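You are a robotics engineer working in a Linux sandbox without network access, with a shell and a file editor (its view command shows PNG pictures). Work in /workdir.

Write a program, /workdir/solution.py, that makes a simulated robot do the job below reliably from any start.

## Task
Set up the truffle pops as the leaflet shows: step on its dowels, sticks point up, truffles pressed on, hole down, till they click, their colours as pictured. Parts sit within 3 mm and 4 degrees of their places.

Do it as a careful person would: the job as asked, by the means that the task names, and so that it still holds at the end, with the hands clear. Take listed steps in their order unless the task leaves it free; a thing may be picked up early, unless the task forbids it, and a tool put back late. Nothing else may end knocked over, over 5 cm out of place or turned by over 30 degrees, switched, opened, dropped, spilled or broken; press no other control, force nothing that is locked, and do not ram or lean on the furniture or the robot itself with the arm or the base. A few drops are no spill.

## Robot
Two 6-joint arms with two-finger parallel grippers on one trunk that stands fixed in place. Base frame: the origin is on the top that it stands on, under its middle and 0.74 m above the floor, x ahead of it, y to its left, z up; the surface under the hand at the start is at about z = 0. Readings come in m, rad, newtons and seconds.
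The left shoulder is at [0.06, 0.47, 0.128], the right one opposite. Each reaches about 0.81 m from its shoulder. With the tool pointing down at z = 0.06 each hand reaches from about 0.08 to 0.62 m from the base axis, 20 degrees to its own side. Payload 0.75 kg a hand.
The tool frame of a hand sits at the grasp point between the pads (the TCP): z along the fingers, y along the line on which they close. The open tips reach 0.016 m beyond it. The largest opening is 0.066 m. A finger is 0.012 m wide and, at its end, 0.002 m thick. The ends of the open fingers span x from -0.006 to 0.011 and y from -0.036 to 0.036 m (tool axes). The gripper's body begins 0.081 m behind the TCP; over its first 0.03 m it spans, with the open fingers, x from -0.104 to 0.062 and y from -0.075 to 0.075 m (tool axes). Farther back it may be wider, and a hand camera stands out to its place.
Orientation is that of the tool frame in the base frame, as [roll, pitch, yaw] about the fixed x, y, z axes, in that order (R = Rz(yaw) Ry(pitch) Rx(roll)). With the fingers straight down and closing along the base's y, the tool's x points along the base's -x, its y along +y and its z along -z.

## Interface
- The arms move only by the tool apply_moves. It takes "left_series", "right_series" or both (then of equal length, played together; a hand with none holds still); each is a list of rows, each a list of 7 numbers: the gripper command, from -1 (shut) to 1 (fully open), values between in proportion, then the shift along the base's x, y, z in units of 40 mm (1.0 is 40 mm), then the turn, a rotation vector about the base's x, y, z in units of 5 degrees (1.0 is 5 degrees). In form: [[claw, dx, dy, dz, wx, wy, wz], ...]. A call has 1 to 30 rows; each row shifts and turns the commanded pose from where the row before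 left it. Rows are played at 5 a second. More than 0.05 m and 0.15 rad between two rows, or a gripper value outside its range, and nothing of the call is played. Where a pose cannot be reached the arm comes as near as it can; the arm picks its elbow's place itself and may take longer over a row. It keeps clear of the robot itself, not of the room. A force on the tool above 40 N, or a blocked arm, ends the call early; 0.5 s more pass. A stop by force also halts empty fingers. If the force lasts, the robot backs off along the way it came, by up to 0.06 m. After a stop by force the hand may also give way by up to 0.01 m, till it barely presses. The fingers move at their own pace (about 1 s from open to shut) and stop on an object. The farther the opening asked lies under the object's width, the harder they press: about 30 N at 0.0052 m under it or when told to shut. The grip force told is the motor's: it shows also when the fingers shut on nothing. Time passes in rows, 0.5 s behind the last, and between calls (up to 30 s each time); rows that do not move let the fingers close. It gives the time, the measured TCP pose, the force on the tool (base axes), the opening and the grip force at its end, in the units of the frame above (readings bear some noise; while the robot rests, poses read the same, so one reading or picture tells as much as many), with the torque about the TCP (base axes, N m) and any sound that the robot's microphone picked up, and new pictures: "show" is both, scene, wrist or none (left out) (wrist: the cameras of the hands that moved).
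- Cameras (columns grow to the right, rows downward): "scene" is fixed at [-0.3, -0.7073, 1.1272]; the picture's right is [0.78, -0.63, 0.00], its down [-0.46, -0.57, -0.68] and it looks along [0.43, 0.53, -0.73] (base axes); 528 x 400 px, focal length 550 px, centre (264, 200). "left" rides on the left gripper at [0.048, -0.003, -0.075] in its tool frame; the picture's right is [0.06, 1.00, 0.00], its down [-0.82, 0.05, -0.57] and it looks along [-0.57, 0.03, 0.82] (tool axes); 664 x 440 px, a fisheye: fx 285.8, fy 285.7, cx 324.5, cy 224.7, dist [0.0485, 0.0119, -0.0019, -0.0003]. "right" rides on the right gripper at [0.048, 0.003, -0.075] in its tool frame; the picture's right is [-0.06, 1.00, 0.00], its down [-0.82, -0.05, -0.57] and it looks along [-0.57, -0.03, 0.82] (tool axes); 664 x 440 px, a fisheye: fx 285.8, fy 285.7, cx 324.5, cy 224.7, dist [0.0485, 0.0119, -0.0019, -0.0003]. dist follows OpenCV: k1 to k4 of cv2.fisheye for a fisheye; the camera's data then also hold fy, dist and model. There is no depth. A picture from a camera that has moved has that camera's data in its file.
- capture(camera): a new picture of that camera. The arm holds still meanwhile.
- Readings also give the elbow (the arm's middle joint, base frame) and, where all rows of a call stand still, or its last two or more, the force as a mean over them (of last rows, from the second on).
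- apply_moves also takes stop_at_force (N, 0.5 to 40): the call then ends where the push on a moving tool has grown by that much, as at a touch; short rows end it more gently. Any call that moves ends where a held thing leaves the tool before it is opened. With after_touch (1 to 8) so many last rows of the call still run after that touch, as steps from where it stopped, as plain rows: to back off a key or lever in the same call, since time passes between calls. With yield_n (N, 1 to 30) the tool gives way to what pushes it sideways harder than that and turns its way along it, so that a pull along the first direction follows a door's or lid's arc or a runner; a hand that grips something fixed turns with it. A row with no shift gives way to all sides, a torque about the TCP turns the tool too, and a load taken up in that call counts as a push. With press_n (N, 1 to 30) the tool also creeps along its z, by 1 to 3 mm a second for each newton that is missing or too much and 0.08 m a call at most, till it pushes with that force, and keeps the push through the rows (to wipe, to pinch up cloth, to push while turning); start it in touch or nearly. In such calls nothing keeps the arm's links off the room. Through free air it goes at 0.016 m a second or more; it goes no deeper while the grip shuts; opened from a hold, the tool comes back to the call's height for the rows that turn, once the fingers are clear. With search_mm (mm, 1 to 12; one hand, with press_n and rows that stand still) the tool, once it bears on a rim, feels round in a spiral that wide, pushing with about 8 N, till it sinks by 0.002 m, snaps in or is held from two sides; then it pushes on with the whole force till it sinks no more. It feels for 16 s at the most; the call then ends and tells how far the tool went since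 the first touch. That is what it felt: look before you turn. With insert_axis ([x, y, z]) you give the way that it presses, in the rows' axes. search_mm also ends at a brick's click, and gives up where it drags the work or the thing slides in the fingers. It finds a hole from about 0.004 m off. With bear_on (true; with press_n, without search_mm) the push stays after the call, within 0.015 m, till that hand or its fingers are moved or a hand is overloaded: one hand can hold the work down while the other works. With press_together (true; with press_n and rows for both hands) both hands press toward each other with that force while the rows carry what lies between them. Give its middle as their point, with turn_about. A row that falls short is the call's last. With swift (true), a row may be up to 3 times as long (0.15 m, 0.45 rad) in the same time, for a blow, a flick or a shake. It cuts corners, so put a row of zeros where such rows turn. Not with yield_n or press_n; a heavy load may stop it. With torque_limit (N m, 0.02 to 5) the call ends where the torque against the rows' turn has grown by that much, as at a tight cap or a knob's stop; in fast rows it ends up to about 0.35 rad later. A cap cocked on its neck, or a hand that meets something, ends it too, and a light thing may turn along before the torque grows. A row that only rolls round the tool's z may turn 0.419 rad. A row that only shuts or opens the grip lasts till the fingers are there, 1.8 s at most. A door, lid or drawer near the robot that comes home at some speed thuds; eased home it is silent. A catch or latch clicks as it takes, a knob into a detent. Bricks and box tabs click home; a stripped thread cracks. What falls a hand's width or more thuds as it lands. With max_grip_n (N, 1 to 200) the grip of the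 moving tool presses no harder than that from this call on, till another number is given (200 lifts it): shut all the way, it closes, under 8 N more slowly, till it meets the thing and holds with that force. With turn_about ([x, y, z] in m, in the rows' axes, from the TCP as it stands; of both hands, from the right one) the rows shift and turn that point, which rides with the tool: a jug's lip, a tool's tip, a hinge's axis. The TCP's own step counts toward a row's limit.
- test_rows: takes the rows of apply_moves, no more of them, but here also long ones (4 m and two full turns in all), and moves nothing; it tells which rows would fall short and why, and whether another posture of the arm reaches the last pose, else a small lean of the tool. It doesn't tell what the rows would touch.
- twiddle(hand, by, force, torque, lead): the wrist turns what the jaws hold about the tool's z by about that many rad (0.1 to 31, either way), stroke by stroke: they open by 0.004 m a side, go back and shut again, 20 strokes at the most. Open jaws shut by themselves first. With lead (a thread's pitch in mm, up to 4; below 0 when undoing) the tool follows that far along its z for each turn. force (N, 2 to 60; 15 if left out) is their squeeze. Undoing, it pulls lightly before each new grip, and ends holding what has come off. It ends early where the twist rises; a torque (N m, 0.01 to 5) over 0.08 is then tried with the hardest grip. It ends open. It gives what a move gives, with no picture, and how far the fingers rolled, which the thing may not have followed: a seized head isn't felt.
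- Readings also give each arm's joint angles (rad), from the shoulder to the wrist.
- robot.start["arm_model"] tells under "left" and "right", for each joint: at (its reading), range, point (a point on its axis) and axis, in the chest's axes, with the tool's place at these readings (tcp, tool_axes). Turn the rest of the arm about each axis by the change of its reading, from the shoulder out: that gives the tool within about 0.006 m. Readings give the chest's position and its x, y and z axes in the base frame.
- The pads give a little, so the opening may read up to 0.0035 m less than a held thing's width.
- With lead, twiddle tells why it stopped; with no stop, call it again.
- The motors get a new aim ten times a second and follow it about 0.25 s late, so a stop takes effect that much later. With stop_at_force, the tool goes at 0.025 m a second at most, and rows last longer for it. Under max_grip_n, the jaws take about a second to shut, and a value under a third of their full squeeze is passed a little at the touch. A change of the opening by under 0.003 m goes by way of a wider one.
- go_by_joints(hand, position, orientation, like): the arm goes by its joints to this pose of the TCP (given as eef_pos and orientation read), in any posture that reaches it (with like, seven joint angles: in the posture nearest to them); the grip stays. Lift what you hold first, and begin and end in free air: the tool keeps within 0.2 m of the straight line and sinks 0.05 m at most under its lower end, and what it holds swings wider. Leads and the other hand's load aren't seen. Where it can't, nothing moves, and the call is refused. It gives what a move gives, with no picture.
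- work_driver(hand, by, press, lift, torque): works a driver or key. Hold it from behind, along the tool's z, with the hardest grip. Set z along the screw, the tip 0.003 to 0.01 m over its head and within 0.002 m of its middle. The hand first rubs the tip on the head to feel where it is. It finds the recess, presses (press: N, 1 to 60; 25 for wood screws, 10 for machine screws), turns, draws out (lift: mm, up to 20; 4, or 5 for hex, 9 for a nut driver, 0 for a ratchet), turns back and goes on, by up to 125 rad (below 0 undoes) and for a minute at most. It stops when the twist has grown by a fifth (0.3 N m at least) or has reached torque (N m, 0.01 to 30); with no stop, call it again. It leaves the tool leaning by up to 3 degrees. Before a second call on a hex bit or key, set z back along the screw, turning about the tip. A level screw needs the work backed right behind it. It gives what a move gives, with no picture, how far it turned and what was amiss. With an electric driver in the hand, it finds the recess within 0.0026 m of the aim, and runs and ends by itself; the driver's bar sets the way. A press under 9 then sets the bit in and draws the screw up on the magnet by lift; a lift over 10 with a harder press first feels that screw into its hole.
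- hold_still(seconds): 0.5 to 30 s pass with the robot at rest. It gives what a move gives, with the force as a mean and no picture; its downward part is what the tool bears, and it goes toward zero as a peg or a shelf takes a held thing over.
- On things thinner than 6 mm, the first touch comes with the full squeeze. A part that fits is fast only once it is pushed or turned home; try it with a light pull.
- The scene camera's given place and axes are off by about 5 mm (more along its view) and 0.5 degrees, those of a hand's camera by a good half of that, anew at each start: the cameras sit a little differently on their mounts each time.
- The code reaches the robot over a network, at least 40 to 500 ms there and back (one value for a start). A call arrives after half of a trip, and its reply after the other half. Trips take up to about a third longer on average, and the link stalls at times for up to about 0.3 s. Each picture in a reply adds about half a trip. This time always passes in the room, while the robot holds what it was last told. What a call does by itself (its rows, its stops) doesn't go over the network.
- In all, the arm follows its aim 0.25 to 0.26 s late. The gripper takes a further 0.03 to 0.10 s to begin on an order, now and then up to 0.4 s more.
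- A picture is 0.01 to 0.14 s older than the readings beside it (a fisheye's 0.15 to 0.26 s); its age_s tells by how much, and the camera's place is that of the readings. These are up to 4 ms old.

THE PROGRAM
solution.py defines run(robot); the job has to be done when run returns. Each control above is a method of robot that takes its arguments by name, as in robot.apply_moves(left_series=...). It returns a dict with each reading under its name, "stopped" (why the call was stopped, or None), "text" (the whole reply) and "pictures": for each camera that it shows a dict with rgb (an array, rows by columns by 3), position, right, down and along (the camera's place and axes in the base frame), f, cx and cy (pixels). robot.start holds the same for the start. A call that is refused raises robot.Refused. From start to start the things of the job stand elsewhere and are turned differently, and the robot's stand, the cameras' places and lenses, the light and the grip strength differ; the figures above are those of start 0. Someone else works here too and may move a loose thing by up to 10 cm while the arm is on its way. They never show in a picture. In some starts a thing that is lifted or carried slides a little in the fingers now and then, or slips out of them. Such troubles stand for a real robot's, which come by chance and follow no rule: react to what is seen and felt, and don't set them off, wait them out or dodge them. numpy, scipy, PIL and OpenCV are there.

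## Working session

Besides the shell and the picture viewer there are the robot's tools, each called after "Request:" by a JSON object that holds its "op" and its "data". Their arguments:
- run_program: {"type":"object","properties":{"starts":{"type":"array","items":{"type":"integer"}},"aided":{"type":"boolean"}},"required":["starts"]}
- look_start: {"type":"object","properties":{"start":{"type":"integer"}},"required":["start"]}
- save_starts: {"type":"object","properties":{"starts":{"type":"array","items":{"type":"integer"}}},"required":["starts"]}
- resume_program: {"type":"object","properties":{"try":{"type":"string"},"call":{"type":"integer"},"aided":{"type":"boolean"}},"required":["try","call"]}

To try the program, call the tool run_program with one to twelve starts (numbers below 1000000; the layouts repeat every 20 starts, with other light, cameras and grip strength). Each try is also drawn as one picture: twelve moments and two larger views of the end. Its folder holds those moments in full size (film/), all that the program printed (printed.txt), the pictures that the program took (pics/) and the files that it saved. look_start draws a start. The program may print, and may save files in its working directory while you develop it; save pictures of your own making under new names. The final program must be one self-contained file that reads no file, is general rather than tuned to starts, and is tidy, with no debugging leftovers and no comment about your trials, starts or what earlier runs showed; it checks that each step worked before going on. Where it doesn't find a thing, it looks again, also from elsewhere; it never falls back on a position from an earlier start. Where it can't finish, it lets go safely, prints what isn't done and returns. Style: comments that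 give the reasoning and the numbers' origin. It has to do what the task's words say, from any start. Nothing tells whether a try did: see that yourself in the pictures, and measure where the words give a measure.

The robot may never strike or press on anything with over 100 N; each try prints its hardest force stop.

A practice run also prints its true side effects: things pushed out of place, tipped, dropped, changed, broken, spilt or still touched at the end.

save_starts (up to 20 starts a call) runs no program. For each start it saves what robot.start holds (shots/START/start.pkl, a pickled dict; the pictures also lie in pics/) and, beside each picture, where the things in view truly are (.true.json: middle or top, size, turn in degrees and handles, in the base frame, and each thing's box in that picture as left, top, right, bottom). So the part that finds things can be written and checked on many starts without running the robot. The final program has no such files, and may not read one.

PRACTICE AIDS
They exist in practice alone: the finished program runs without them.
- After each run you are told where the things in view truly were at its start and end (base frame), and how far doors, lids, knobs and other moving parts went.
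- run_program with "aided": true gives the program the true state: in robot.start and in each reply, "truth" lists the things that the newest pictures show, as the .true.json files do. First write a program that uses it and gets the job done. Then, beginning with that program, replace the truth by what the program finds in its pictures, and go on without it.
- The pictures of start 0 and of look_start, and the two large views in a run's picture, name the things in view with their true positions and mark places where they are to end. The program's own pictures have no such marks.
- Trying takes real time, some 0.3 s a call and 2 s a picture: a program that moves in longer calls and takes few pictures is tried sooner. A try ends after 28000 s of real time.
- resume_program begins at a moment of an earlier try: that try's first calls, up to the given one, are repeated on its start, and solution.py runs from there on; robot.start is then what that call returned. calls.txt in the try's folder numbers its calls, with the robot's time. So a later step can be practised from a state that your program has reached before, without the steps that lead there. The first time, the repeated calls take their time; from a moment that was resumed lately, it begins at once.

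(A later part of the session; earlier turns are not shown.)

```bash
cd /workdir && cat src/70_bench.py
```

```text
# ---------------------------------------------------------------------------
# The bench: what lies where, looking for it, and getting about
# ---------------------------------------------------------------------------

ALL_ROUND = np.arange(0, 360, 15) * DEG
NO_WAY = (-np.inf, None)
SPOTS = grid((0.14, 7), (0.3, 15), (0, 0)) + [0.31, 0, BOARD_Z]  # where a truffle might be laid down

# Places and leans from which a hand sees its half of the bench; it can't hover over its own foot.
STRIPS = ((0.16, 0.1, 2), (0.29, 0.1, 2), (0.42, 0.14, 2), (0.44, 0.38, 2), (0.33, 0.38, 2), (0.29, 0.36, -12),
          (0.13, 0.18, -22))


class Truffle:
    def __init__(self, middle, flavour, hole=-UP):
        self.middle, self.flavour, self.hole = middle, flavour, hole
        self.misses = 0


class Bench:
    def __init__(self, robot):
        self.robot = robot
        chest = robot.start["chest position"]
        self.belief = Belief({hand: Chain(robot.start["arm_model"][hand], chest) for hand in HANDS})
        self.arms = [Arm(robot, hand, self.belief) for hand in HANDS]
        self.blocks = self.belief.blocks
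        self.step_on = False
        self.filled = {"holder": set(range(len(SLOTS))), "stand": set()}  # holes that have a stick
        self.topped = set()  # places that have a truffle
        self.truffles = []  # those that lie loose
        self.fallen = None  # the pose of a stick that lies loose
        self.flavours, self.panel = None, np.array([0.52, 0, 0.06])  # the leaflet, near till it is read
        self.flat = np.zeros(len(SPOTS))  # how far round each spot the bench was seen to be bare and smooth

    def other(self, arm):
        return self.arms[arm is self.arms[0]]

    def carrier(self, kind):
        return next((arm for arm in self.arms if arm.load and arm.load.kind == kind), None)

    def socket(self, name, index):
        """The pose of a stick that stands in this hole."""
        return self.blocks[name] @ pose(HOLES[name][index] - UP * DEPTH[name])

    def pop(self, place):
        """The pose of the truffle at this place: the point reaches 1 mm past its middle."""
        return self.socket("stand", place) @ pose(UP * (STICK_LENGTH - 0.001))

    def shape(self, name):
        return {"stand": stand_shape(self.step_on, self.carrier("step"), self.filled["stand"]),
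                "step": step_shape, "holder": holder_shape(self.filled["holder"])}[name]

    # -- getting about ------------------------------------------------------

    def obstacles(self, but=()):
        """All that a hand must miss, leaving out what it is about to touch."""
        found = {name: block_beads(frame, SIZE[name]) for name, frame in self.blocks.items()}
        if self.step_on:
            found["step"] = block_beads(self.blocks["stand"] @ STEP_SEAT, SIZE["step"])
        for name in self.filled.keys() & self.blocks.keys():
            for index in self.filled[name]:
                found[name, index] = stick_beads(self.socket(name, index))
        for place in self.topped:
            found["pop", place] = beads(self.pop(place)[:3, 3], TRUFFLE_RADIUS + 0.002)
        for truffle in self.truffles:
            found[truffle] = beads(truffle.middle, TRUFFLE_RADIUS + 0.001)
        sheet = grid((0, 0), (0.22, 11), (0.14, 7)) + [0, 0.16, 0.08]  # the panel is its lower right corner
        found["leaflet"] = beads(self.panel + sheet + np.outer(0.005 + 0.3 * sheet[:, 2], X), 0.01)
        found["trunk"] = beads(np.outer(np.arange(0, 0.32, 0.02), UP), 0.05)
        for arm in self.arms:  # the robot keeps its hands 12 cm from each arm's foot
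            found[arm] = beads(arm.chain.shoulder + np.outer([-0.1, -0.02, 0.02], UP), [0.12, 0.07, 0.07])
        return np.concatenate([balls for key, balls in found.items() if key not in but])

    @staticmethod
    def lifted(arm, frame, z):
        """The pose raised to at least z; drawn toward the shoulder, or tipped, to stay in reach."""
        frame = at_height(frame, max(z, frame[2, 3]))
        for _ in range(6):
            wrist = arm.chain.to_wrist(frame)
            room = np.sqrt((arm.chain.upper + arm.chain.fore - 0.008) ** 2 - wrist[2] ** 2)
            frame = pose(level(heading(wrist)) * min(0, room - norm(wrist[:2]))) @ frame
            joints = arm.chain.joints(frame)
            joints[4] = min(joints[4], Chain.BEND)
            reached = arm.chain.forward(joints)[0]
            frame[:3, :3] = reached[:3, :3]
        return reached

    def travel(self, arm, target, look=False):
        """Rise, cross and come down, at the least height that clears everything by 2 cm."""
        other, boxes = self.other(arm), hand_boxes(arm.opening)
        if arm.load:
            boxes = np.concatenate([boxes, arm.load.boxes()])
        low, high = np.split(hand_boxes(other.opening), 2, axis=1)
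        other_hand = carry(other.tool, low + (high - low) * (0.5 + grid(*[(0.5, 1)] * 3)))
        obstacles = np.concatenate([self.obstacles(), beads(other_hand, 0.012)])
        start, routes = arm.tool, []
        for z in np.arange(min(start[2, 3], target[2, 3], 0.26), 0.29, 0.02):
            route = arm.chain.swing(self.lifted(arm, start, z), self.lifted(arm, target, z))
            # A truffle, 5 cm high at most, may lie anywhere by now.
            gap = min(min(clearance(frame, boxes, obstacles), lowest(frame, boxes) - 0.04) for frame in route)
            routes.append((gap - 0.02 * z, z, route))
            if gap > 0.02:
                break
        z, route = max(routes, key=lambda tried: tried[0])[1:]
        if max(r[0] for r in routes) < 0.005: say('   tight travel', mm(max(r[0] for r in routes) + 0.02 * z))  #DEV
        rise, fall = ([self.lifted(arm, frame, h) for h in np.arange(frame[2, 3], z, 0.03)] for frame in (start, target))
        arm.go(*rise[1:], *route[::3], route[-1], *fall[:0:-1], target, look=look)

    def park(self, arm):
        rest = pose([0.30, arm.side * 0.42, 0.23], tool_axes(-arm.side * 12 * DEG, 10 * DEG))
        if norm(rest[:3, 3] - arm.tool[:3, 3]) > 0.03:
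            self.travel(arm, rest)

    def best_turn(self, arm, frame, hold, opening, obstacles, turns=ALL_ROUND, toll=lambda tool: 0):
        """How to turn a thing about the z of its pose `frame`, if the tool has it at `hold`.

        Gives the merit and the turn. Merit is the hand's gap to the obstacles, up to 12 mm, less
        a little for a stretched, leaning or twisted arm, and less the `toll` on the tool's pose.
        """
        boxes, best = hand_boxes(opening), NO_WAY
        obstacles = obstacles[norm(obstacles[:, :2] - frame[:2, 3], axis=1) < 0.24 + obstacles[:, 3]]
        for by in turns:
            tool = frame @ spun(by) @ inv(hold)
            spare = min(arm.chain.spare(tool), arm.chain.spare(raised(tool, 0.06)))
            if spare <= 0:
                continue
            elbow, spin = arm.chain.joints(tool)[[2, 5]]
            merit = 0.2 * min(spare, 0.02) - 0.002 * abs(spin) - 0.006 * angle(tool[:3, 2], -UP)
            merit -= 0.05 * max(0, 0.95 - elbow)  # straighter than this, its height scatters by 3 mm
            merit -= toll(tool)
            if merit + 0.012 > best[0]:
                gap = min(clearance(raised(tool, h), boxes, obstacles) for h in (0, 0.015, 0.035, 0.06))
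                gap = min(gap, lowest(tool, boxes[boxes[:, 1, 2] < -0.025]) - BOARD_Z - 0.008)  # over the tray's rim
                if gap > 0.001 and merit + min(gap, 0.012) > best[0]:
                    best = merit + min(gap, 0.012), spun(by)
        return best

    def poor_view(self, arm, name):
        """A toll on poses from which little of a block shows above the fingers."""
        marks = carry(self.blocks[name], grid((0.5, 3), (0.5, 1), (0, 0)) * SIZE[name])

        def toll(tool):
            pixels = arm.view.project(carry(inv(tool @ arm.mount), marks))
            return 0.015 * max(0, 0.45 - np.mean(arm.view.shows(pixels) & (pixels[:, 1] < 190)))
        return toll

    # -- looking --------------------------------------------------------------

    def viewpoint(self, arm, point, height, lean=0, swing=0):
        """A pose whose camera, `height` above `point`, sees it just above the fingertips.

        The hand is swung about the vertical, and tipped toward the point till that is in reach.
        """
        outward = heading(point - arm.chain.shoulder)
        for tip in sorted(np.arange(-48, 64, 4) * DEG, key=abs):
            axes = turn(level(outward - np.pi / 2) * tip) @ tool_axes(outward + arm.side * swing * DEG, lean * DEG)
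            sight = axes @ [-np.sin(12 * DEG), 0, np.cos(12 * DEG)]
            tool = pose(point + sight * height / sight[2] - axes @ arm.mount[:3, 3], axes)
            if arm.chain.spare(tool) > 0.005:
                return tool
        raise Setback(f"the {arm.hand} hand can't look at {point.round(2)}")

    def peer(self, arm, point, height, lean=0, swing=0):
        """Look at a point from above, from higher up if something stands in the hand's way."""
        self.park(self.other(arm))
        for height in np.arange(height, height + 0.16, 0.03):
            tool = self.viewpoint(arm, point, height, lean, swing)
            if clearance(tool, hand_boxes(arm.opening), self.obstacles()) > 0.02:
                break
        self.travel(arm, tool, look=True)

    def peer_across(self, arm, middle, length, height, lean=0):
        """The picture is wide and low, so something long should lie across it."""
        across = (heading(length) - heading(middle - arm.chain.shoulder)) % np.pi - np.pi / 2
        self.peer(arm, middle, height, lean, arm.side * np.clip(across / DEG, -70, 70))

    def free_arm(self, point):
        """The empty hand that is nearest to a point, opened so that its fingers hide little."""
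        arm = min(self.arms, key=lambda arm: (arm.load is not None, norm(point - arm.chain.shoulder)))
        arm.set_grip(WIDEST)
        return arm

    def fit(self, arm, name):
        """A block fitted to the arm's newest picture, and how many spots on it show bare board."""
        fit = self.belief.fit(arm, arm.view, name, self.shape(name))
        top = grid((1, 10), (1, 3), (0, 0)) * (SIZE[name] / 2 - 0.003)
        fit.bare = arm.view.grey(arm.view.project(carry(fit.pose, top))).sum()
        return fit

    def sight(self, arm, name, least=0):
        """Learn from the arm's newest picture where a block is. False if it isn't there."""
        fit = self.fit(arm, name)
        good = fit.edge_count >= least and fit.surprise < 7 and fit.bare < 7
        if not good or fit.bare > 2: say('   sight', name, good, 'bare', fit.bare, 'edges', fit.edge_count, 'surprise', round(fit.surprise, 1)); note('sight', arm.view, name=name, T=fit.pose)  #DEV
        if good:
            self.belief.learn(fit)
            arm.view.frame = arm.camera
        return good

    def rough(self, view, name):
        """Begin anew with a block where a picture shows it, facing as it did before."""
        frame = find_block(view, name, self.blocks.get("stand") if name == "step" else None)
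        if frame is not None:
            backward = frame[:3, 0] @ self.blocks.get(name, frame)[:3, 0] < 0
            self.belief.place(name, frame @ spun(np.pi * backward))
        return frame is not None

    def recognise(self, arm, name):
        """Find a block afresh in the arm's newest picture.

        A neighbour of its colour may draw the rough find along its length, so shifts are tried
        too. The holes tell the bare stand's front.
        """
        def likeness(frame):
            self.blocks[name] = frame
            fit = self.fit(arm, name)
            return fit.edge_count + 50 * fit.hole_count - 20 * fit.bare - 5 * fit.surprise

        if not self.rough(arm.view, name):
            return False
        turns = (0, np.pi) if name == "stand" and not self.step_on else (0,)
        self.blocks[name] = max([self.blocks[name] @ pose(X * shift) @ spun(by)
                                 for shift in (0, 0.02, -0.02, 0.045, -0.045) for by in turns], key=likeness)
        if name != "holder" and not self.step_on and self.fit(arm, name).hole_count < 3:
            return False
        return self.sight(arm, name, least=250)

    def sweep(self):
        """Look down on the whole bench, strip by strip; yields the arm after each picture."""
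        for arm in self.arms[::-1]:
            if arm.load is None:
                arm.set_grip(WIDEST)
                for x, y, lean in STRIPS:
                    self.park(self.other(arm))
                    self.travel(arm, pose([x, arm.side * y, 0.23], tool_axes(0, lean * DEG)), look=True)
                    yield arm

    def locate(self, name):
        """Find a block: where it was last, where the scene camera shows it, then everywhere."""
        def seen_closely():
            for _ in range(3):
                middle, length = self.blocks[name][:3, 3], self.blocks[name][:3, 0]
                arm = self.free_arm(middle)
                self.peer_across(arm, middle, length, 0.24)
                found = self.recognise(arm, name)
                if norm(self.blocks[name][:3, 3] - middle) < 0.04:
                    return found
            return False

        if name in self.blocks and seen_closely():
            return
        if self.rough(self.scene(), name) and seen_closely():
            return
        if not any(self.rough(arm.view, name) and seen_closely() for arm in self.sweep()):
            raise Setback(f"the {name} isn't to be seen")

    def measure_stick(self, view):
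        """The pose of a fallen stick that this picture may show, from two closer ones; or None."""
        found = find_stick(view, self.obstacles(but=list(SIZE)))
        say('   stick?', found is not None, round(view.best)); note('lying', view, known=self.obstacles(but=list(SIZE)))  #DEV
        if found is None:
            return None
        ends = view.frame[:3, 3] + found[0] * (0.03 - view.frame[2, 3]) / found[0][:, 2:]
        arm, seen = self.free_arm(ends.mean(axis=0)), []
        for lean in (20, -12, 4, 36):
            self.peer_across(arm, ends.mean(axis=0), ends[1] - ends[0], 0.14, lean)
            found = find_stick(arm.view, self.obstacles(but=list(SIZE)))
            say('   close', found and round(found[1], 2), round(arm.view.best), mm(arm.camera[:3, 3])); note('lying', arm.view, known=self.obstacles(but=list(SIZE)))  #DEV
            if found is None or abs(found[1]) > 0.9:  # thinner than a point: that end is hidden
                continue
            order = 1 if (found[0][1] - found[0][0]) @ (ends[1] - ends[0]) > 0 else -1
            seen.append((arm.camera[:3, 3], found[0][::order], found[1] * order))
            for earlier in seen[:-1]:
                eyes, rays, tapers = (np.array(both) for both in zip(earlier, seen[-1]))
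                foot, point = (crossing(eyes, rays[:, end]) for end in ((0, 1) if tapers.sum() > 0 else (1, 0)))
                say('   pair', mm(foot), mm(point), mm(norm(point - foot)), tapers, tr('stick', (foot + point) / 2))  #DEV
                if angle(*rays).min() > 12 * DEG and abs(norm(point - foot) - STICK_LENGTH) < 0.008 and tapers.prod() > 0:
                    along, side = unit(point - foot), unit(np.cross(UP, point - foot))
                    return pose(foot, np.c_[np.cross(side, along), side, along])
        return None

    def locate_stick(self):
        """Look for a fallen stick along the way that sticks are carried, then everywhere."""
        def looks():
            for share, swing in ((0, 0), (0.5, 0), (1, 0), (0, 60), (1, 60)):
                point = between(self.blocks["holder"], self.blocks["stand"], share, 0)[:3, 3]
                arm = self.free_arm(point)
                self.peer(arm, point, 0.26, swing=swing)
                yield arm
            yield from self.sweep()

        found = (self.measure_stick(arm.view) for arm in looks())
        self.fallen = next((frame for frame in found if frame is not None), None)

    def scene(self):
        for arm in self.arms:
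            self.park(arm)
        return View(self.robot.capture(camera="scene")["pictures"]["scene"])

    def note_truffles(self, view):
        """Bring the list of loose truffles up to date with a picture."""
        def steep(point):
            return angle(point - view.frame[:3, 3], -UP) < 50 * DEG

        patch = grid((0.008, 1), (0.008, 1), (0, 0))
        self.truffles = [truffle for truffle in self.truffles
                         if not (steep(truffle.middle) and view.grey(view.pixels(truffle.middle + patch)).all())]
        for middle, ball in find_truffles(view):
            by_size = carry(view.frame, ball.middle)
            on_block = any(np.all(np.abs(carry(inv(frame), by_size)[:2]) < SIZE[name][:2] / 2 + 0.005)
                           for name, frame in self.blocks.items())
            if steep(middle) and middle[0] < self.panel[0] + 0.02 and (not on_block or ball.cover > 0.7):
                middle = by_size if on_block else middle
                known = [t for t in self.truffles if t.flavour == ball.flavour and norm((t.middle - middle)[:2]) < 0.028]
                if known:
                    known[0].middle = middle
                else:
                    self.truffles.append(Truffle(middle, ball.flavour))

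    def search(self, enough):
        """Note the truffles, the flat free spots and the leaflet, strip by strip, till `enough()`."""
        for arm in self.sweep():
            view = arm.view
            self.note_truffles(view)
            rough = ndimage.maximum_filter(view.roughness(), 11)
            for half in (0.012, 0.02, 0.03):
                pixels = view.pixels(SPOTS[:, None] + grid((half, 3), (half, 3), (0, 0)))
                smooth = np.all(view.grey(pixels) & (sample(rough, pixels) < 0.025), axis=1)
                self.flat = np.maximum(self.flat, half * smooth)
            self.flavours, self.panel = read_leaflet(view) or (self.flavours, self.panel)
            if enough():
                return True
        return False

    def survey(self):
        """Find the blocks, learn both arms' errors on the stand, and read the leaflet."""
        for arm in self.arms:
            mounted = arm.find_mount(View(self.robot.start["pictures"][arm.hand]))
            self.park(arm)
            if not arm.find_mount(arm.look()) and not mounted:
                raise Setback(f"the {arm.hand} camera doesn't show its fingers")
        scene = self.scene()
        for name in SIZE:
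            self.rough(scene, name)
        for name in ("holder", "stand", "step"):
            self.locate(name)
        for arm in self.arms:
            for height, lean, swing in ((0.2, 0, 70), (0.15, 25, 30), (0.17, 10, -35)):
                self.peer(arm, self.blocks["stand"][:3, 3], height, lean, swing)
                self.sight(arm, "stand", least=150) or self.recognise(arm, "stand")
                self.note_truffles(arm.view)
        self.search(lambda: self.flavours and len(self.truffles) >= len(PLACES))
        if not self.flavours:
            raise Setback("the leaflet couldn't be read")
```

```bash
cd /workdir && cat src/50_arm.py src/60_room.py; cat sub.py; cat build.py
```

```text
# ---------------------------------------------------------------------------
# What is known: the arms' errors and the blocks' poses, in one Kalman filter
# ---------------------------------------------------------------------------

HANDS = ("left", "right")


class Belief:
    """Each picture of a block corrects both the block's pose and the arm that took it.

    The hands lie up to 6 degrees from their readings. That is put down to an offset of each
    joint, sag under gravity, an offset of the tool, play in the gears and the reading's noise.
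    """

    OFFSET, SAG, TOOL, PLAY, NOISE = (slice(6 * i, 6 * i + 6) for i in range(5))
    ARM_SPREAD = np.r_[np.array([1, 1, 1, 2.5, 1.5, 2.5]) * DEG,
                       [1e-6, 0.015, 0.015, 0.015, 0.02, 1e-6],
                       [0.001] * 3, [0.4 * DEG] * 3,
                       np.array([0.1, 0.08, 0.1, 0.4, 0.4, 0.25]) * DEG,
                       [0.0003] * 3, [0.08 * DEG] * 3]
    PAD_X = 0.0029  # the middle of the pads, which is the tool's origin here, from the given TCP

    def __init__(self, chains):
        self.chains = chains
        self.part = {hand: slice(30 * i, 30 * i + 30) for i, hand in enumerate(HANDS)}
        self.part.update({name: slice(60 + 6 * i, 66 + 6 * i) for i, name in enumerate(SIZE)})
        self.spread = np.diag(np.r_[self.ARM_SPREAD, self.ARM_SPREAD, np.ones(18)] ** 2)
        self.errors = {hand: np.zeros(30) for hand in HANDS}
        for errors in self.errors.values():
            errors[self.TOOL][0] = self.PAD_X
        self.blocks = {}

    def _joint_errors(self, hand, joints):
        errors, lever = self.errors[hand], self.chains[hand].forward(joints)[1][2]
        return errors[self.OFFSET] + errors[self.PLAY] - errors[self.SAG] * lever

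    def tool(self, hand, joints):
        """Where the tool truly is at these joint readings."""
        flange = self.chains[hand].forward(joints + self._joint_errors(hand, joints))[0]
        return flange @ nudge(self.errors[hand][self.TOOL] + self.errors[hand][self.NOISE])

    def joints(self, hand, tool):
        """The motors' angles at which the tool truly has this pose."""
        joints = self.chains[hand].joints(tool @ inv(nudge(self.errors[hand][self.TOOL])))
        return joints - self._joint_errors(hand, joints)

    def moved(self, hand, way):
        """The play is new after some 10 cm of travel, the noise at every reading."""
        keep = np.ones(len(self.spread))
        mine = keep[self.part[hand]]
        mine[self.PLAY], mine[self.NOISE] = np.exp(-(way + 0.002) / 0.1), 0
        self.errors[hand] *= mine
        self.spread *= np.outer(keep, keep)
        self.spread[self.part[hand], self.part[hand]] += np.diag((1 - mine ** 2) * self.ARM_SPREAD ** 2)

    def place(self, name, frame):
        """Begin anew with a block that was found roughly; it lies about level."""
        part = self.part[name]
        self.blocks[name] = frame
        self.spread[part, :] = self.spread[:, part] = 0
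        self.spread[part, part] = np.diag(np.square([0.012, 0.012, 0.001, 0.8 * DEG, 0.8 * DEG, 5 * DEG]))

    def touched(self, name, times=1.0):
        """The block may have slid a little, or rocked on the board's edge."""
        part = self.part[name]
        self.spread[part, part] += np.diag(np.square(times * np.r_[0.001, 0.001, 0.0002, 0.6 * DEG, 0.3 * DEG, 0.5 * DEG]))

    def fit(self, arm, view, name, shape):
        """Fit a block to the arm's newest picture; nothing is learnt from it yet."""
        block, tool = self.blocks[name], arm.tool
        jacobian = self.chains[arm.hand].forward(arm.joints)[1]
        own_axes = np.kron(np.eye(2), tool[:3, :3])
        lever = np.eye(6)
        lever[:3, 3:] = np.cross(block[:3, 3] - tool[:3, 3], np.eye(3))
        effect = np.zeros((6, len(self.spread)))
        effect[:, self.part[name]] = np.eye(6)
        effect[:, self.part[arm.hand]] = -np.kron(np.eye(2), block[:3, :3].T) @ lever @ np.hstack(
            [jacobian, -jacobian * jacobian[2], own_axes, jacobian, own_axes])
        spread = effect @ self.spread @ effect.T
        guess = inv(view.frame) @ block
        doubt = np.sqrt(np.diag(spread)[:3].max() + 0.01 * np.diag(spread)[3:].max())
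        fit = Fit(view, shape, guess, spread, min(45, 6 + 3 * doubt * view.focal[0] / norm(guess[:3, 3])))
        fit.gain, fit.learnt = self.spread @ effect.T @ inv(spread), spread - fit.spread
        return fit

    def learn(self, fit):
        change = fit.gain @ fit.change
        self.spread -= fit.gain @ fit.learnt @ fit.gain.T
        self.spread = (self.spread + self.spread.T) / 2
        for hand in HANDS:
            self.errors[hand] += change[self.part[hand]]
        for name in self.blocks:
            self.blocks[name] = self.blocks[name] @ nudge(change[self.part[name]])


# ---------------------------------------------------------------------------
# Moving an arm
# ---------------------------------------------------------------------------

WIDEST = 0.066


class Setback(Exception):
    """A step didn't work out; the job lets go safely, looks again and tries anew."""


def between(start, end, share, hand_length=0.2):
    """A pose on the way from one to another. The wrist goes straight, so it stays in reach."""
    axes = turn(share * turn_of(end[:3, :3] @ start[:3, :3].T)) @ start[:3, :3]
    wrists = [frame[:3, 3] - hand_length * frame[:3, 2] for frame in (start, end)]
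    return pose(wrists[0] + share * (wrists[1] - wrists[0]) + hand_length * axes[:, 2], axes)


def path_through(frames, pace):
    """Poses at most `pace` and 0.11 rad apart, from behind the first frame to the last."""
    path = []
    for start, end in zip(frames, frames[1:]):
        change = nudge_of(inv(start) @ end)
        count = int(np.ceil(max(norm(change[:3]) / pace, norm(change[3:]) / 0.11, 1e-9)))
        path += [between(start, end, (i + 1) / count) for i in range(count)]
    return path


class Arm:
    """One arm with its gripper and camera. All its poses are true ones, not readings."""

    # A joint stays put till its command is this far ahead (friction over stiffness), in rad.
    SLACK = np.array([5.0, 8.5, 7.5, 2.0, 2.0, 1.5]) / 1000
    STIFFNESS = 160  # N m / rad
    PLAY = np.array([4.0, 0, 0, 10, 8, 4]) / 1000  # a motor turns this far before its link follows

    def __init__(self, robot, hand, belief):
        self.robot, self.hand, self.belief = robot, hand, belief
        self.chain, self.side = belief.chains[hand], 1 if hand == "left" else -1
        self.asked, self.view = WIDEST, View(robot.start["pictures"][hand])
        self.cast = self.view.cast
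        self._take(robot.start)
        self.command, self.load, self.clicks = self.reading, None, 0
        # The given mount is some millimetres off; find_mount mends that.
        self.mount = pose(-X * belief.PAD_X) @ inv(self.reading) @ self.view.frame

    def _take(self, reply):
        def read(name):
            return np.array(reply[f"{self.hand}_{name}"], float)
        self.reading = pose(read("eef_pos"), Rotation.from_euler("xyz", read("orientation")).as_matrix())
        self.joints = self.chain.joints(self.reading)
        self.opening = float(read("opening"))
        self.force = read("contact_force")  #DEV

    @property
    def tool(self):
        return self.belief.tool(self.hand, self.joints)

    @property
    def grip(self):
        return float(np.clip(2 * self.asked / WIDEST - 1, -1, 1))

    @property
    def camera(self):
        return self.tool @ self.mount

    def look(self):
        """A picture, with fresh readings since a resting arm still creeps a little."""
        self._play([[self.grip] + [0.0] * 6], look=True)
        return self.view

    def find_mount(self, view):
        """Fit the camera's place on the hand to the open fingers' outline."""
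        doubt = np.diag(np.square([0.004] * 3 + [0.3 * DEG] * 3))
        fit = Fit(view, fingers_shape(self.opening), inv(self.mount), doubt, 35)
        found = fit.support[[1, 2, 4, 5]].min() > 60
        if found:
            self.mount = inv(fit.pose)
        return found

    def _play(self, rows, look=False):
        """Play rows in calls of 30. A stop of any kind is a setback."""
        for first in range(0, len(rows), 30):
            show = "wrist" if look and first + 30 >= len(rows) else "none"
            try:
                reply = self.robot.apply_moves(**{f"{self.hand}_series": rows[first:first + 30]}, show=show)
            except self.robot.Refused as refusal:
                self.command = self.reading
                raise Setback(f"a move was refused ({refusal})") from refusal
            before = self.reading
            self._take(reply)
            way = nudge_of(inv(before) @ self.reading)
            self.belief.moved(self.hand, norm(way[:3]) + 0.2 * norm(way[3:]))
            sounds = " ".join(line for line in reply["text"].splitlines() if line.startswith("heard"))
            self.clicks += "snap" in sounds or "click" in sounds
            if reply["stopped"] or "out of reach" in reply["text"]:
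                self.command = self.reading  # the robot has put its command about there
                raise Setback(reply["stopped"] or f"the {self.hand} arm fell short")
        if look:
            self.view = View(reply["pictures"][self.hand], self.cast)
            self.view.frame = self.camera

    def _send(self, joint_path, look=False):
        """Command a series of joint angles."""
        frames = [self.command] + [self.chain.forward(joints)[0] for joints in joint_path]
        frames = frames[:1] + path_through(frames, 0.045)
        self.command = frames[-1]
        self._play([[self.grip, *((b[:3, 3] - a[:3, 3]) / 0.04).tolist(),
                     *(turn_of(b[:3, :3] @ a[:3, :3].T) / (5 * DEG)).tolist()]
                    for a, b in zip(frames, frames[1:])], look)

    def go(self, *waypoints, pace=0.035, look=False, free=True):
        """Move through poses and come to rest at the last, `pace` m a row.

        Each joint's command leads by its slack; the last row takes the lead away, or the arm
        would creep on. Where a move through `free` air ends tells where the robot's command
        lies, which no reading gives.
        """
        path = path_through([self.tool, *waypoints], pace)
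        joints = np.array([self.belief.joints(self.hand, frame) for frame in [self.tool] + path])
        led = joints[1:] + self.SLACK * np.clip(np.diff(joints, axis=0) * len(path) / 0.002, -1, 1)
        self._send([*led, led[-1], joints[-1]], look)
        if free:
            far_off = norm(self.reading[:3, 3] - self.command[:3, 3]) > 0.004
            self.command = between(self.command, self.reading, 0.8 if far_off else 0.4)

    def come_down(self, target, trust):
        """Reach a pose from a little above it, each joint always from the same side, and look.

        Friction and play then err alike every time, so the next go can make up for this one's
        miss; since moves also scatter by 0.5 mm, it makes up for the share `trust` of it.
        """
        joints = np.array([self.belief.joints(self.hand, raised(target, h)) for h in (0.009, 0.006, 0.003, 0)])
        side = np.where(joints[-1] - joints[0] > -0.001, 1, -1)
        back, lead = joints[0] - side * (self.PLAY + 2 * self.SLACK), side * self.SLACK
        self._send([back, back, joints[0], *(joints[1:] + lead)], look=True)
        self.command = self.chain.forward(joints[-1] + lead + trust * (self.joints - joints[-1]))[0]

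    def sink(self, depth, newtons=0.0, look=True):
        """Go on straight down, and then press. The joints keep their lead, so the hand doesn't stray.

        To press, each joint's command goes ahead by its share of the load. A command that
        merely lay lower would also drag the hand toward the shoulder.
        """
        path = [self.chain.joints(raised(self.command, -d)) for d in np.linspace(0, depth, int(depth / 0.003) + 2)]
        bend = self.chain.forward(self.joints)[1][2] / self.STIFFNESS
        self._send(path[1:] + [path[-1] - bend * n for n in np.linspace(0, newtons, int(newtons) + 2)[1:]], look)

    def ease(self):
        """Take the load off without moving."""
        self._send([self.joints])

    def set_grip(self, opening, look=False):
        self.asked = opening
        if look or abs(opening - self.opening) > 0.001:
            self._play([[self.grip] + [0.0] * 6] * 2, look)

# ---------------------------------------------------------------------------
# Keeping clear of things
# ---------------------------------------------------------------------------


def hand_boxes(opening):
    """The hand as boxes (lowest and highest corner) in the tool's frame.

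    Measured in side views from the other hand: wedge-shaped fingers with the 8 mm that they close
    by, their carriages, the rail, the small camera, the large housing opposite it, and the wrist.
    """
    depth = np.array([16, 8, 0, -10, -20, -30, -40, -57]) / 1000
    width = np.array([7.5, 10.5, 14, 18, 22, 26, 31]) / 1000
    thickness = np.array([5, 8.5, 13, 17.5, 21.5, 25, 28]) / 1000
    boxes = []
    for side in (-1, 1):
        for near, far, x, y in [*zip(depth, depth[1:], width, thickness), (-0.057, -0.081, 0.022, 0.030)]:
            across = sorted([side * max(opening / 2 - 0.008, 0), side * (opening / 2 + y)])
            boxes.append([[-x, across[0], far], [x, across[1], near]])
    boxes += [[[-0.038, -0.077, -0.115], [0.028, 0.077, -0.081]],
              [[0.028, -0.012, -0.096], [0.064, 0.012, -0.070]],
              [[-0.115, -0.026, -0.160], [-0.038, 0.026, -0.103]],
              [[-0.040, -0.040, -0.230], [0.040, 0.040, -0.115]]]
    return np.array(boxes)


def beads(points, radius):
    """Obstacles are balls: rows of x, y, z and radius."""
    points = np.reshape(points, (-1, 3))
    return np.c_[points, np.full(len(points), radius)]


def block_beads(frame, size):
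    steps = [np.linspace(-s / 2, s / 2, int(s / 0.011) + 2) for s in size[:2]]
    return beads(carry(frame, [[x, y, 0] for x in steps[0] for y in steps[1]]), 0.001)


def stick_beads(foot):
    return beads(carry(foot, np.outer(np.linspace(0.002, STICK_LENGTH - 0.002, 13), UP)), STICK_RADIUS)


def lowest(tool, boxes):
    """The height of the lowest corner of boxes that ride on the tool."""
    return tool[2, 3] + (boxes * tool[2, :3]).min(axis=1).sum(axis=1).min()


def clearance(tool, boxes, obstacles):
    """The least gap between boxes that ride on the tool and the obstacles, up to 3 cm."""
    local, margin = carry(inv(tool), obstacles[:, :3]), obstacles[:, 3:] + 0.03
    near = np.all((local + margin > boxes[:, 0].min(axis=0)) & (local - margin < boxes[:, 1].max(axis=0)), axis=1)
    outside = np.maximum(boxes[:, 0] - local[near, None], local[near, None] - boxes[:, 1])
    gaps = norm(np.maximum(outside, 0), axis=2) + np.minimum(outside.max(axis=2), 0) - obstacles[near, 3:]
    return gaps.min(initial=0.03)


class Load:
    """What a hand holds: a step, stick or truffle, and its pose in the tool's frame.

    A truffle's frame lies in its middle, with the hole along -z.
    """

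    # The height in its frame at which it is gripped, and how far out on the fingers that lies.
    GRIP = {"step": (-0.006, 0.0), "stick": (0.078, 0.005), "truffle": (0.0, 0.0035)}
    OPENING = {"step": 0.053, "stick": 0.019, "truffle": 0.045}  # 4 to 7 mm to spare on each side
    SQUEEZE = {"step": 0.034, "stick": 0.0, "truffle": 0.023}  # full force, but too little to flick it away
    WIDTH = {"step": (0.038, 0.047), "stick": (0.0015, 0.007), "truffle": (0.026, 0.035)}  # as it reads

    def __init__(self, kind, frame, flavour=None):
        self.kind, self.frame, self.flavour = kind, frame, flavour
        self.origin, self.tries = None, 0  # its pose when it was taken; how often it was offered up since
        self.skin = None  # a truffle's, for as long as it is sure where the hole faces

    @classmethod
    def hold(cls, kind, lean):
        """The pose in the tool's frame of an upright thing that is taken `lean` degrees aslant."""
        height, depth = cls.GRIP[kind]
        return pose(UP * depth) @ inv(pose(UP * height, tool_axes(0, lean * DEG)))

    def fills(self, opening):
        return self.WIDTH[self.kind][0] < opening < self.WIDTH[self.kind][1]

    def boxes(self):
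        points, half = {"step": (grid((0.1, 4), (0.008, 1), (0, 0)) - UP * 0.015, 0.015),
                        "stick": (grid((0, 0), (0, 0), (0.047, 5)) + UP * 0.05, 0.004),
                        "truffle": (np.zeros((1, 3)), 0.014)}[self.kind]
        return carry(self.frame, points)[:, None] + [[-half], [half]]
def sub(f,a,b):
    s=open(f).read();assert s.count(a)==1,(f,a,s.count(a));open(f,'w').write(s.replace(a,b))
def span(f,a,b,new):
    s=open(f).read();assert s.count(a)==1,(f,a,s.count(a));i=s.index(a);j=s.index(b,i+len(a)) if b else len(s);open(f,'w').write(s[:i]+new+s[j:])
import glob,sys
src=''.join(open(f).read() for f in sorted(glob.glob('/workdir/src/*.py'))).rstrip()+'\n'
if 'final' not in sys.argv:
    src+='\n\n'+open('/workdir/dev.py').read()
    for a in sys.argv[1:]: src+='\n'+(open(a).read() if a.endswith('.py') else a)+'\n'
else: src=''.join(l for l in src.splitlines(True) if not l.rstrip().endswith('#DEV'))
open('/workdir/solution.py','w').write(src)
compile(src,'solution.py','exec')
```

```bash
cd /workdir && cat x_click.py; ls runs | tail -5; cat runs/020*/log.txt | tail -40; cat a19.py; cat lg.sh
```

```text
def run(robot):
    robot=begin(robot);job=resumed(Job(robot));arm=job.arms[0];place=6;load=arm.load
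    def seat(): return job.pop(place)
    def show(t):
        arm.look();job.belief.touched('stand');job.watch(arm,'stand');job.check_load(arm)
        p=(arm.tool@load.frame)[:3,3]
        say(t,mm(p-seat()[:3,3]),arm.force,arm.clicks,[(x['name'],x['centre'],x['tilt']) for x in DR.truth if norm((x['centre']-p)[:2])<.015])
    show('start')
    T=arm.tool;c=seat()[:3,3]-(T@load.frame)[:3,3];c[2]=0
    arm.sink(0,8);show('more force');arm.ease()
    for d in ([0,0],[3,0],[0,3],[-3,0],[0,-3],[0,0]):
        if arm.clicks>1: break
        arm.go(pose(c+np.r_[d,0]/1000)@T,pace=.002,free=False);show(f'moved {d}')
        arm.sink(0,3);show('pressed')
019_start56
019_start58
019_start59
019_start62
020_start33
[393 993]       fit l stand e428 h0 s0.2 [-0.2  0.1  0.1] [ 0. -0. -0.]
[393 993] start [-3.1 -2.7 -0.2] [-0.9  2.   8.5] 1 [('pop stick', [0.207, 0.079, 0.07], 5)]
[394 996]    >> heard: snap
[395 997]       fit l stand e420 h0 s1.0 [ 0.2 -0.1 -0. ] [ 0.6 -0.2 -0.1]
[395 997]    load moved [-0.7 -0.1  7.1] [ 0.  0. -0.]
[395 997] more force [-6.3 -2.1 -0.3] [ 0.1 -2.  14. ] 2 [('pop stick', [0.206, 0.079, 0.07], 6)]
import glob,re,numpy as np,sys
np.set_printoptions(suppress=True,linewidth=200,precision=1)
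R=[]
for f in sorted(glob.glob('runs/'+(sys.argv[1] if len(sys.argv)>1 else '01[5-9]')+'_*/log.txt')):
    if '017_start39' in f: continue
    L=[l.rstrip() for l in open(f) if ' fit ' not in l and 'skin' not in l and 'load moved' not in l]
    on=False
    for i,l in enumerate(L):
        if 'TRUFFLE' in l:on=True
        if 'STICK' in l or 'FALLEN' in l:on=False
        if on and ' over ' in l:
            v=[np.array(x.split(),float) for x in re.findall(r'\[([^\]]*)\]',l)[1:4]]
            if v[0][2]<2.2: R.append(np.r_[np.hypot(*v[0][:2]),v[0][2],np.hypot(*v[1][:2]),v[2][2],'snap' in L[i-1],'LOOSE' in L[i-1]+L[i-2]])
R=np.array(R);R=R[R[:,5]==0]
for lo,hi in ((0,1),(1,2),(2,3),(3,4),(4,5),(5,6),(6,20)):
    m=(R[:,0]>=lo)&(R[:,0]<hi);print(lo,hi,m.sum(),'clicked',int(R[m,4].sum()))
print(R[R[:,4]==0]);print(np.percentile(R[R[:,4]==1,:4],[5,50,95,100],axis=0))
#!/bin/bash
# lg.sh run from to
awk -v a=$2 -v b=$3 '{n=substr($1,2)+0} n>=a && n<=b' runs/$1/log.txt | grep -v "${4:- fit }" | cut -c1-150 | sed 's/  */ /g'
```

```bash
cd /workdir && grep -n "SETBACK" runs/019_start33/log.txt | head -3; grep -n "SETBACK" runs/019_start25/log.txt | head -3; cat dev.py
```

```text
487:[392 992] SETBACK the truffle doesn't click
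512:[427 1089] SETBACK no stick is seen upright at place 7
539:[459 1181] SETBACK no stick can be brought to the stand
458:[358 1030] SETBACK the left hand has no proper hold of the truffle
465:[383 1108] SETBACK no almond truffle is to be seen
472:[395 1149] SETBACK the almond truffle isn't where it was
# ---- dev hooks ----
import pickle, time, os, sys, traceback
cv2.setNumThreads(1)
np.set_printoptions(suppress=True, linewidth=200, precision=3)
mm = lambda v: (np.asarray(v) * 1000).round(1)
class DevRobot:
    def __init__(s, robot):
        s.r = robot; s.start = robot.start; s.Refused = robot.Refused; s.n = 0; s.t = 0; s.truth = {}; s.last = robot.start; s.pics = []
    def __getattr__(s, name):
        def f(**kw):
            r = getattr(s.r, name)(**kw); s.n += 1; s.t = r.get('t', s.t); s.last = r
            if 'truth' in r: s.truth = r['truth']
            for c, p in (r.get('pictures') or {}).items():
                p['id'] = f'{s.n:04d}_{c}'; os.makedirs('im', exist_ok=True)
                cv2.imwrite(f'im/{p["id"]}.jpg', np.asarray(p['rgb'])[..., ::-1], [cv2.IMWRITE_JPEG_QUALITY, 97, cv2.IMWRITE_JPEG_SAMPLING_FACTOR, cv2.IMWRITE_JPEG_SAMPLING_FACTOR_444])
            x = [l for l in r['text'].split('\n') if not l.startswith(('left_', 'right_', 'chest', 't:', 'taken', 'stops so far', 'left joints', 'right joints', 'truth'))]
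            if x: say('   >>', ' | '.join(x)[:260])
            return r
        return f
DR = None
LOGF = None
def say(*a):
    global LOGF
    if LOGF is None: LOGF = open('log.txt', 'w')
    print(f'[{DR.n} {DR.t:.0f}]', *a, file=LOGF, flush=True)
def tr(name, near):
    c = [t for t in DR.truth if name in t['name']]
    if not c: return None
    t = min(c, key=lambda t: norm(t['centre'] - near))
    return f"TRUE d{mm(t['centre'] - near)} z{t['centre'][2]} yaw{t['yaw']} tilt{t['tilt']}" if norm(t['centre'] - near) < .03 else None
def note(tag, view, **kw):
    with open('notes.pkl', 'ab') as f: pickle.dump(dict(tag=tag, id=view.id, frame=view.frame, cast=view.cast, lens=view.lens, **kw), f)
_vi = View.__init__
def _v(s, p, *a): _vi(s, p, *a); s.id = p.get('id'); s.lens = {k: v for k, v in p.items() if k != 'rgb'}
View.__init__ = _v
_bf = Belief.fit
def _f(s, arm, view, name, shape):
    F = _bf(s, arm, view, name, shape)
    say(f'      fit {arm.hand[0]} {name} e{F.edge_count} h{F.hole_count} s{F.surprise:.1f}', mm(F.change[:3]), (F.change[3:] / DEG).round(1))
    return F
Belief.fit = _f
def tl(arm):
    l = arm.load; return tr(l.kind, carry(arm.tool @ l.frame, UP * {'step': -.015, 'stick': .05, 'truffle': 0}[l.kind]))
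RESUME = None; STOP = lambda job: False
class P_(pickle.Pickler):
    def persistent_id(s, o):
        if isinstance(o, DevRobot): return 'robot'
        if isinstance(o, type) and globals().get(o.__name__) is o and o.__module__ == Arm.__module__: return 'c' + o.__name__
class U_(pickle.Unpickler):
    def persistent_load(s, i): return DR if i == 'robot' else None if i == 'none' else globals()[i[1:]]
View.__getstate__ = lambda s: {k: s.__dict__[k] for k in ('focal', 'centre', 'dist', 'size', 'frame')}
def ckpt(job):
    os.makedirs('ck', exist_ok=True)
    with open(f'ck/{DR.n}.pkl', 'wb') as f: P_(f).dump((job, DR.n))
    return STOP(job)
def begin(robot):
    global DR
    DR = DevRobot(robot)
    if DROPS: DROP.extend(DROPS[int(abs(robot.start['left_eef_pos'][0]) * 1e4 + abs(robot.start['right_eef_pos'][1]) * 1e4) % len(DROPS)]); say('DROP plan', DROP)
    if RESUME: Job.__init__ = lambda s, r: None
    return DR
def resumed(job):
    if RESUME: job, DR.n = U_(open('/workdir/runs/' + RESUME, 'rb')).load()
    return job
SPOIL = []
def spoil(hole):
    if not SPOIL: return hole
    v = SPOIL.pop(0); say('SPOIL', v); return turn(np.array(v) * DEG) @ hole
DROP = []; DROPS = None
_hv = Handling.hover
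def _h(s, arm, seat, height):
    if DROP and arm.load.kind == DROP[0][0] and len(s.filled['stand']) + len(s.topped) >= DROP[0][1]:
        DROP.pop(0); rng = np.random.default_rng(int(abs(arm.joints[0]) * 1e6))
        goal = raised(seat(), height) @ inv(arm.load.frame); share = rng.uniform(0, .8)
        mid = between(arm.tool, goal, share); s.park(s.other(arm)); s.travel(arm, s.lifted(arm, mid, .21))
        keep = arm.asked; arm.set_grip(arm.opening + .006); arm.set_grip(keep); say('DROPPED', share, mm(arm.tool[:3, 3]))
        raise Setback('dropped')
    return _hv(s, arm, seat, height)
Handling.hover = _h
```

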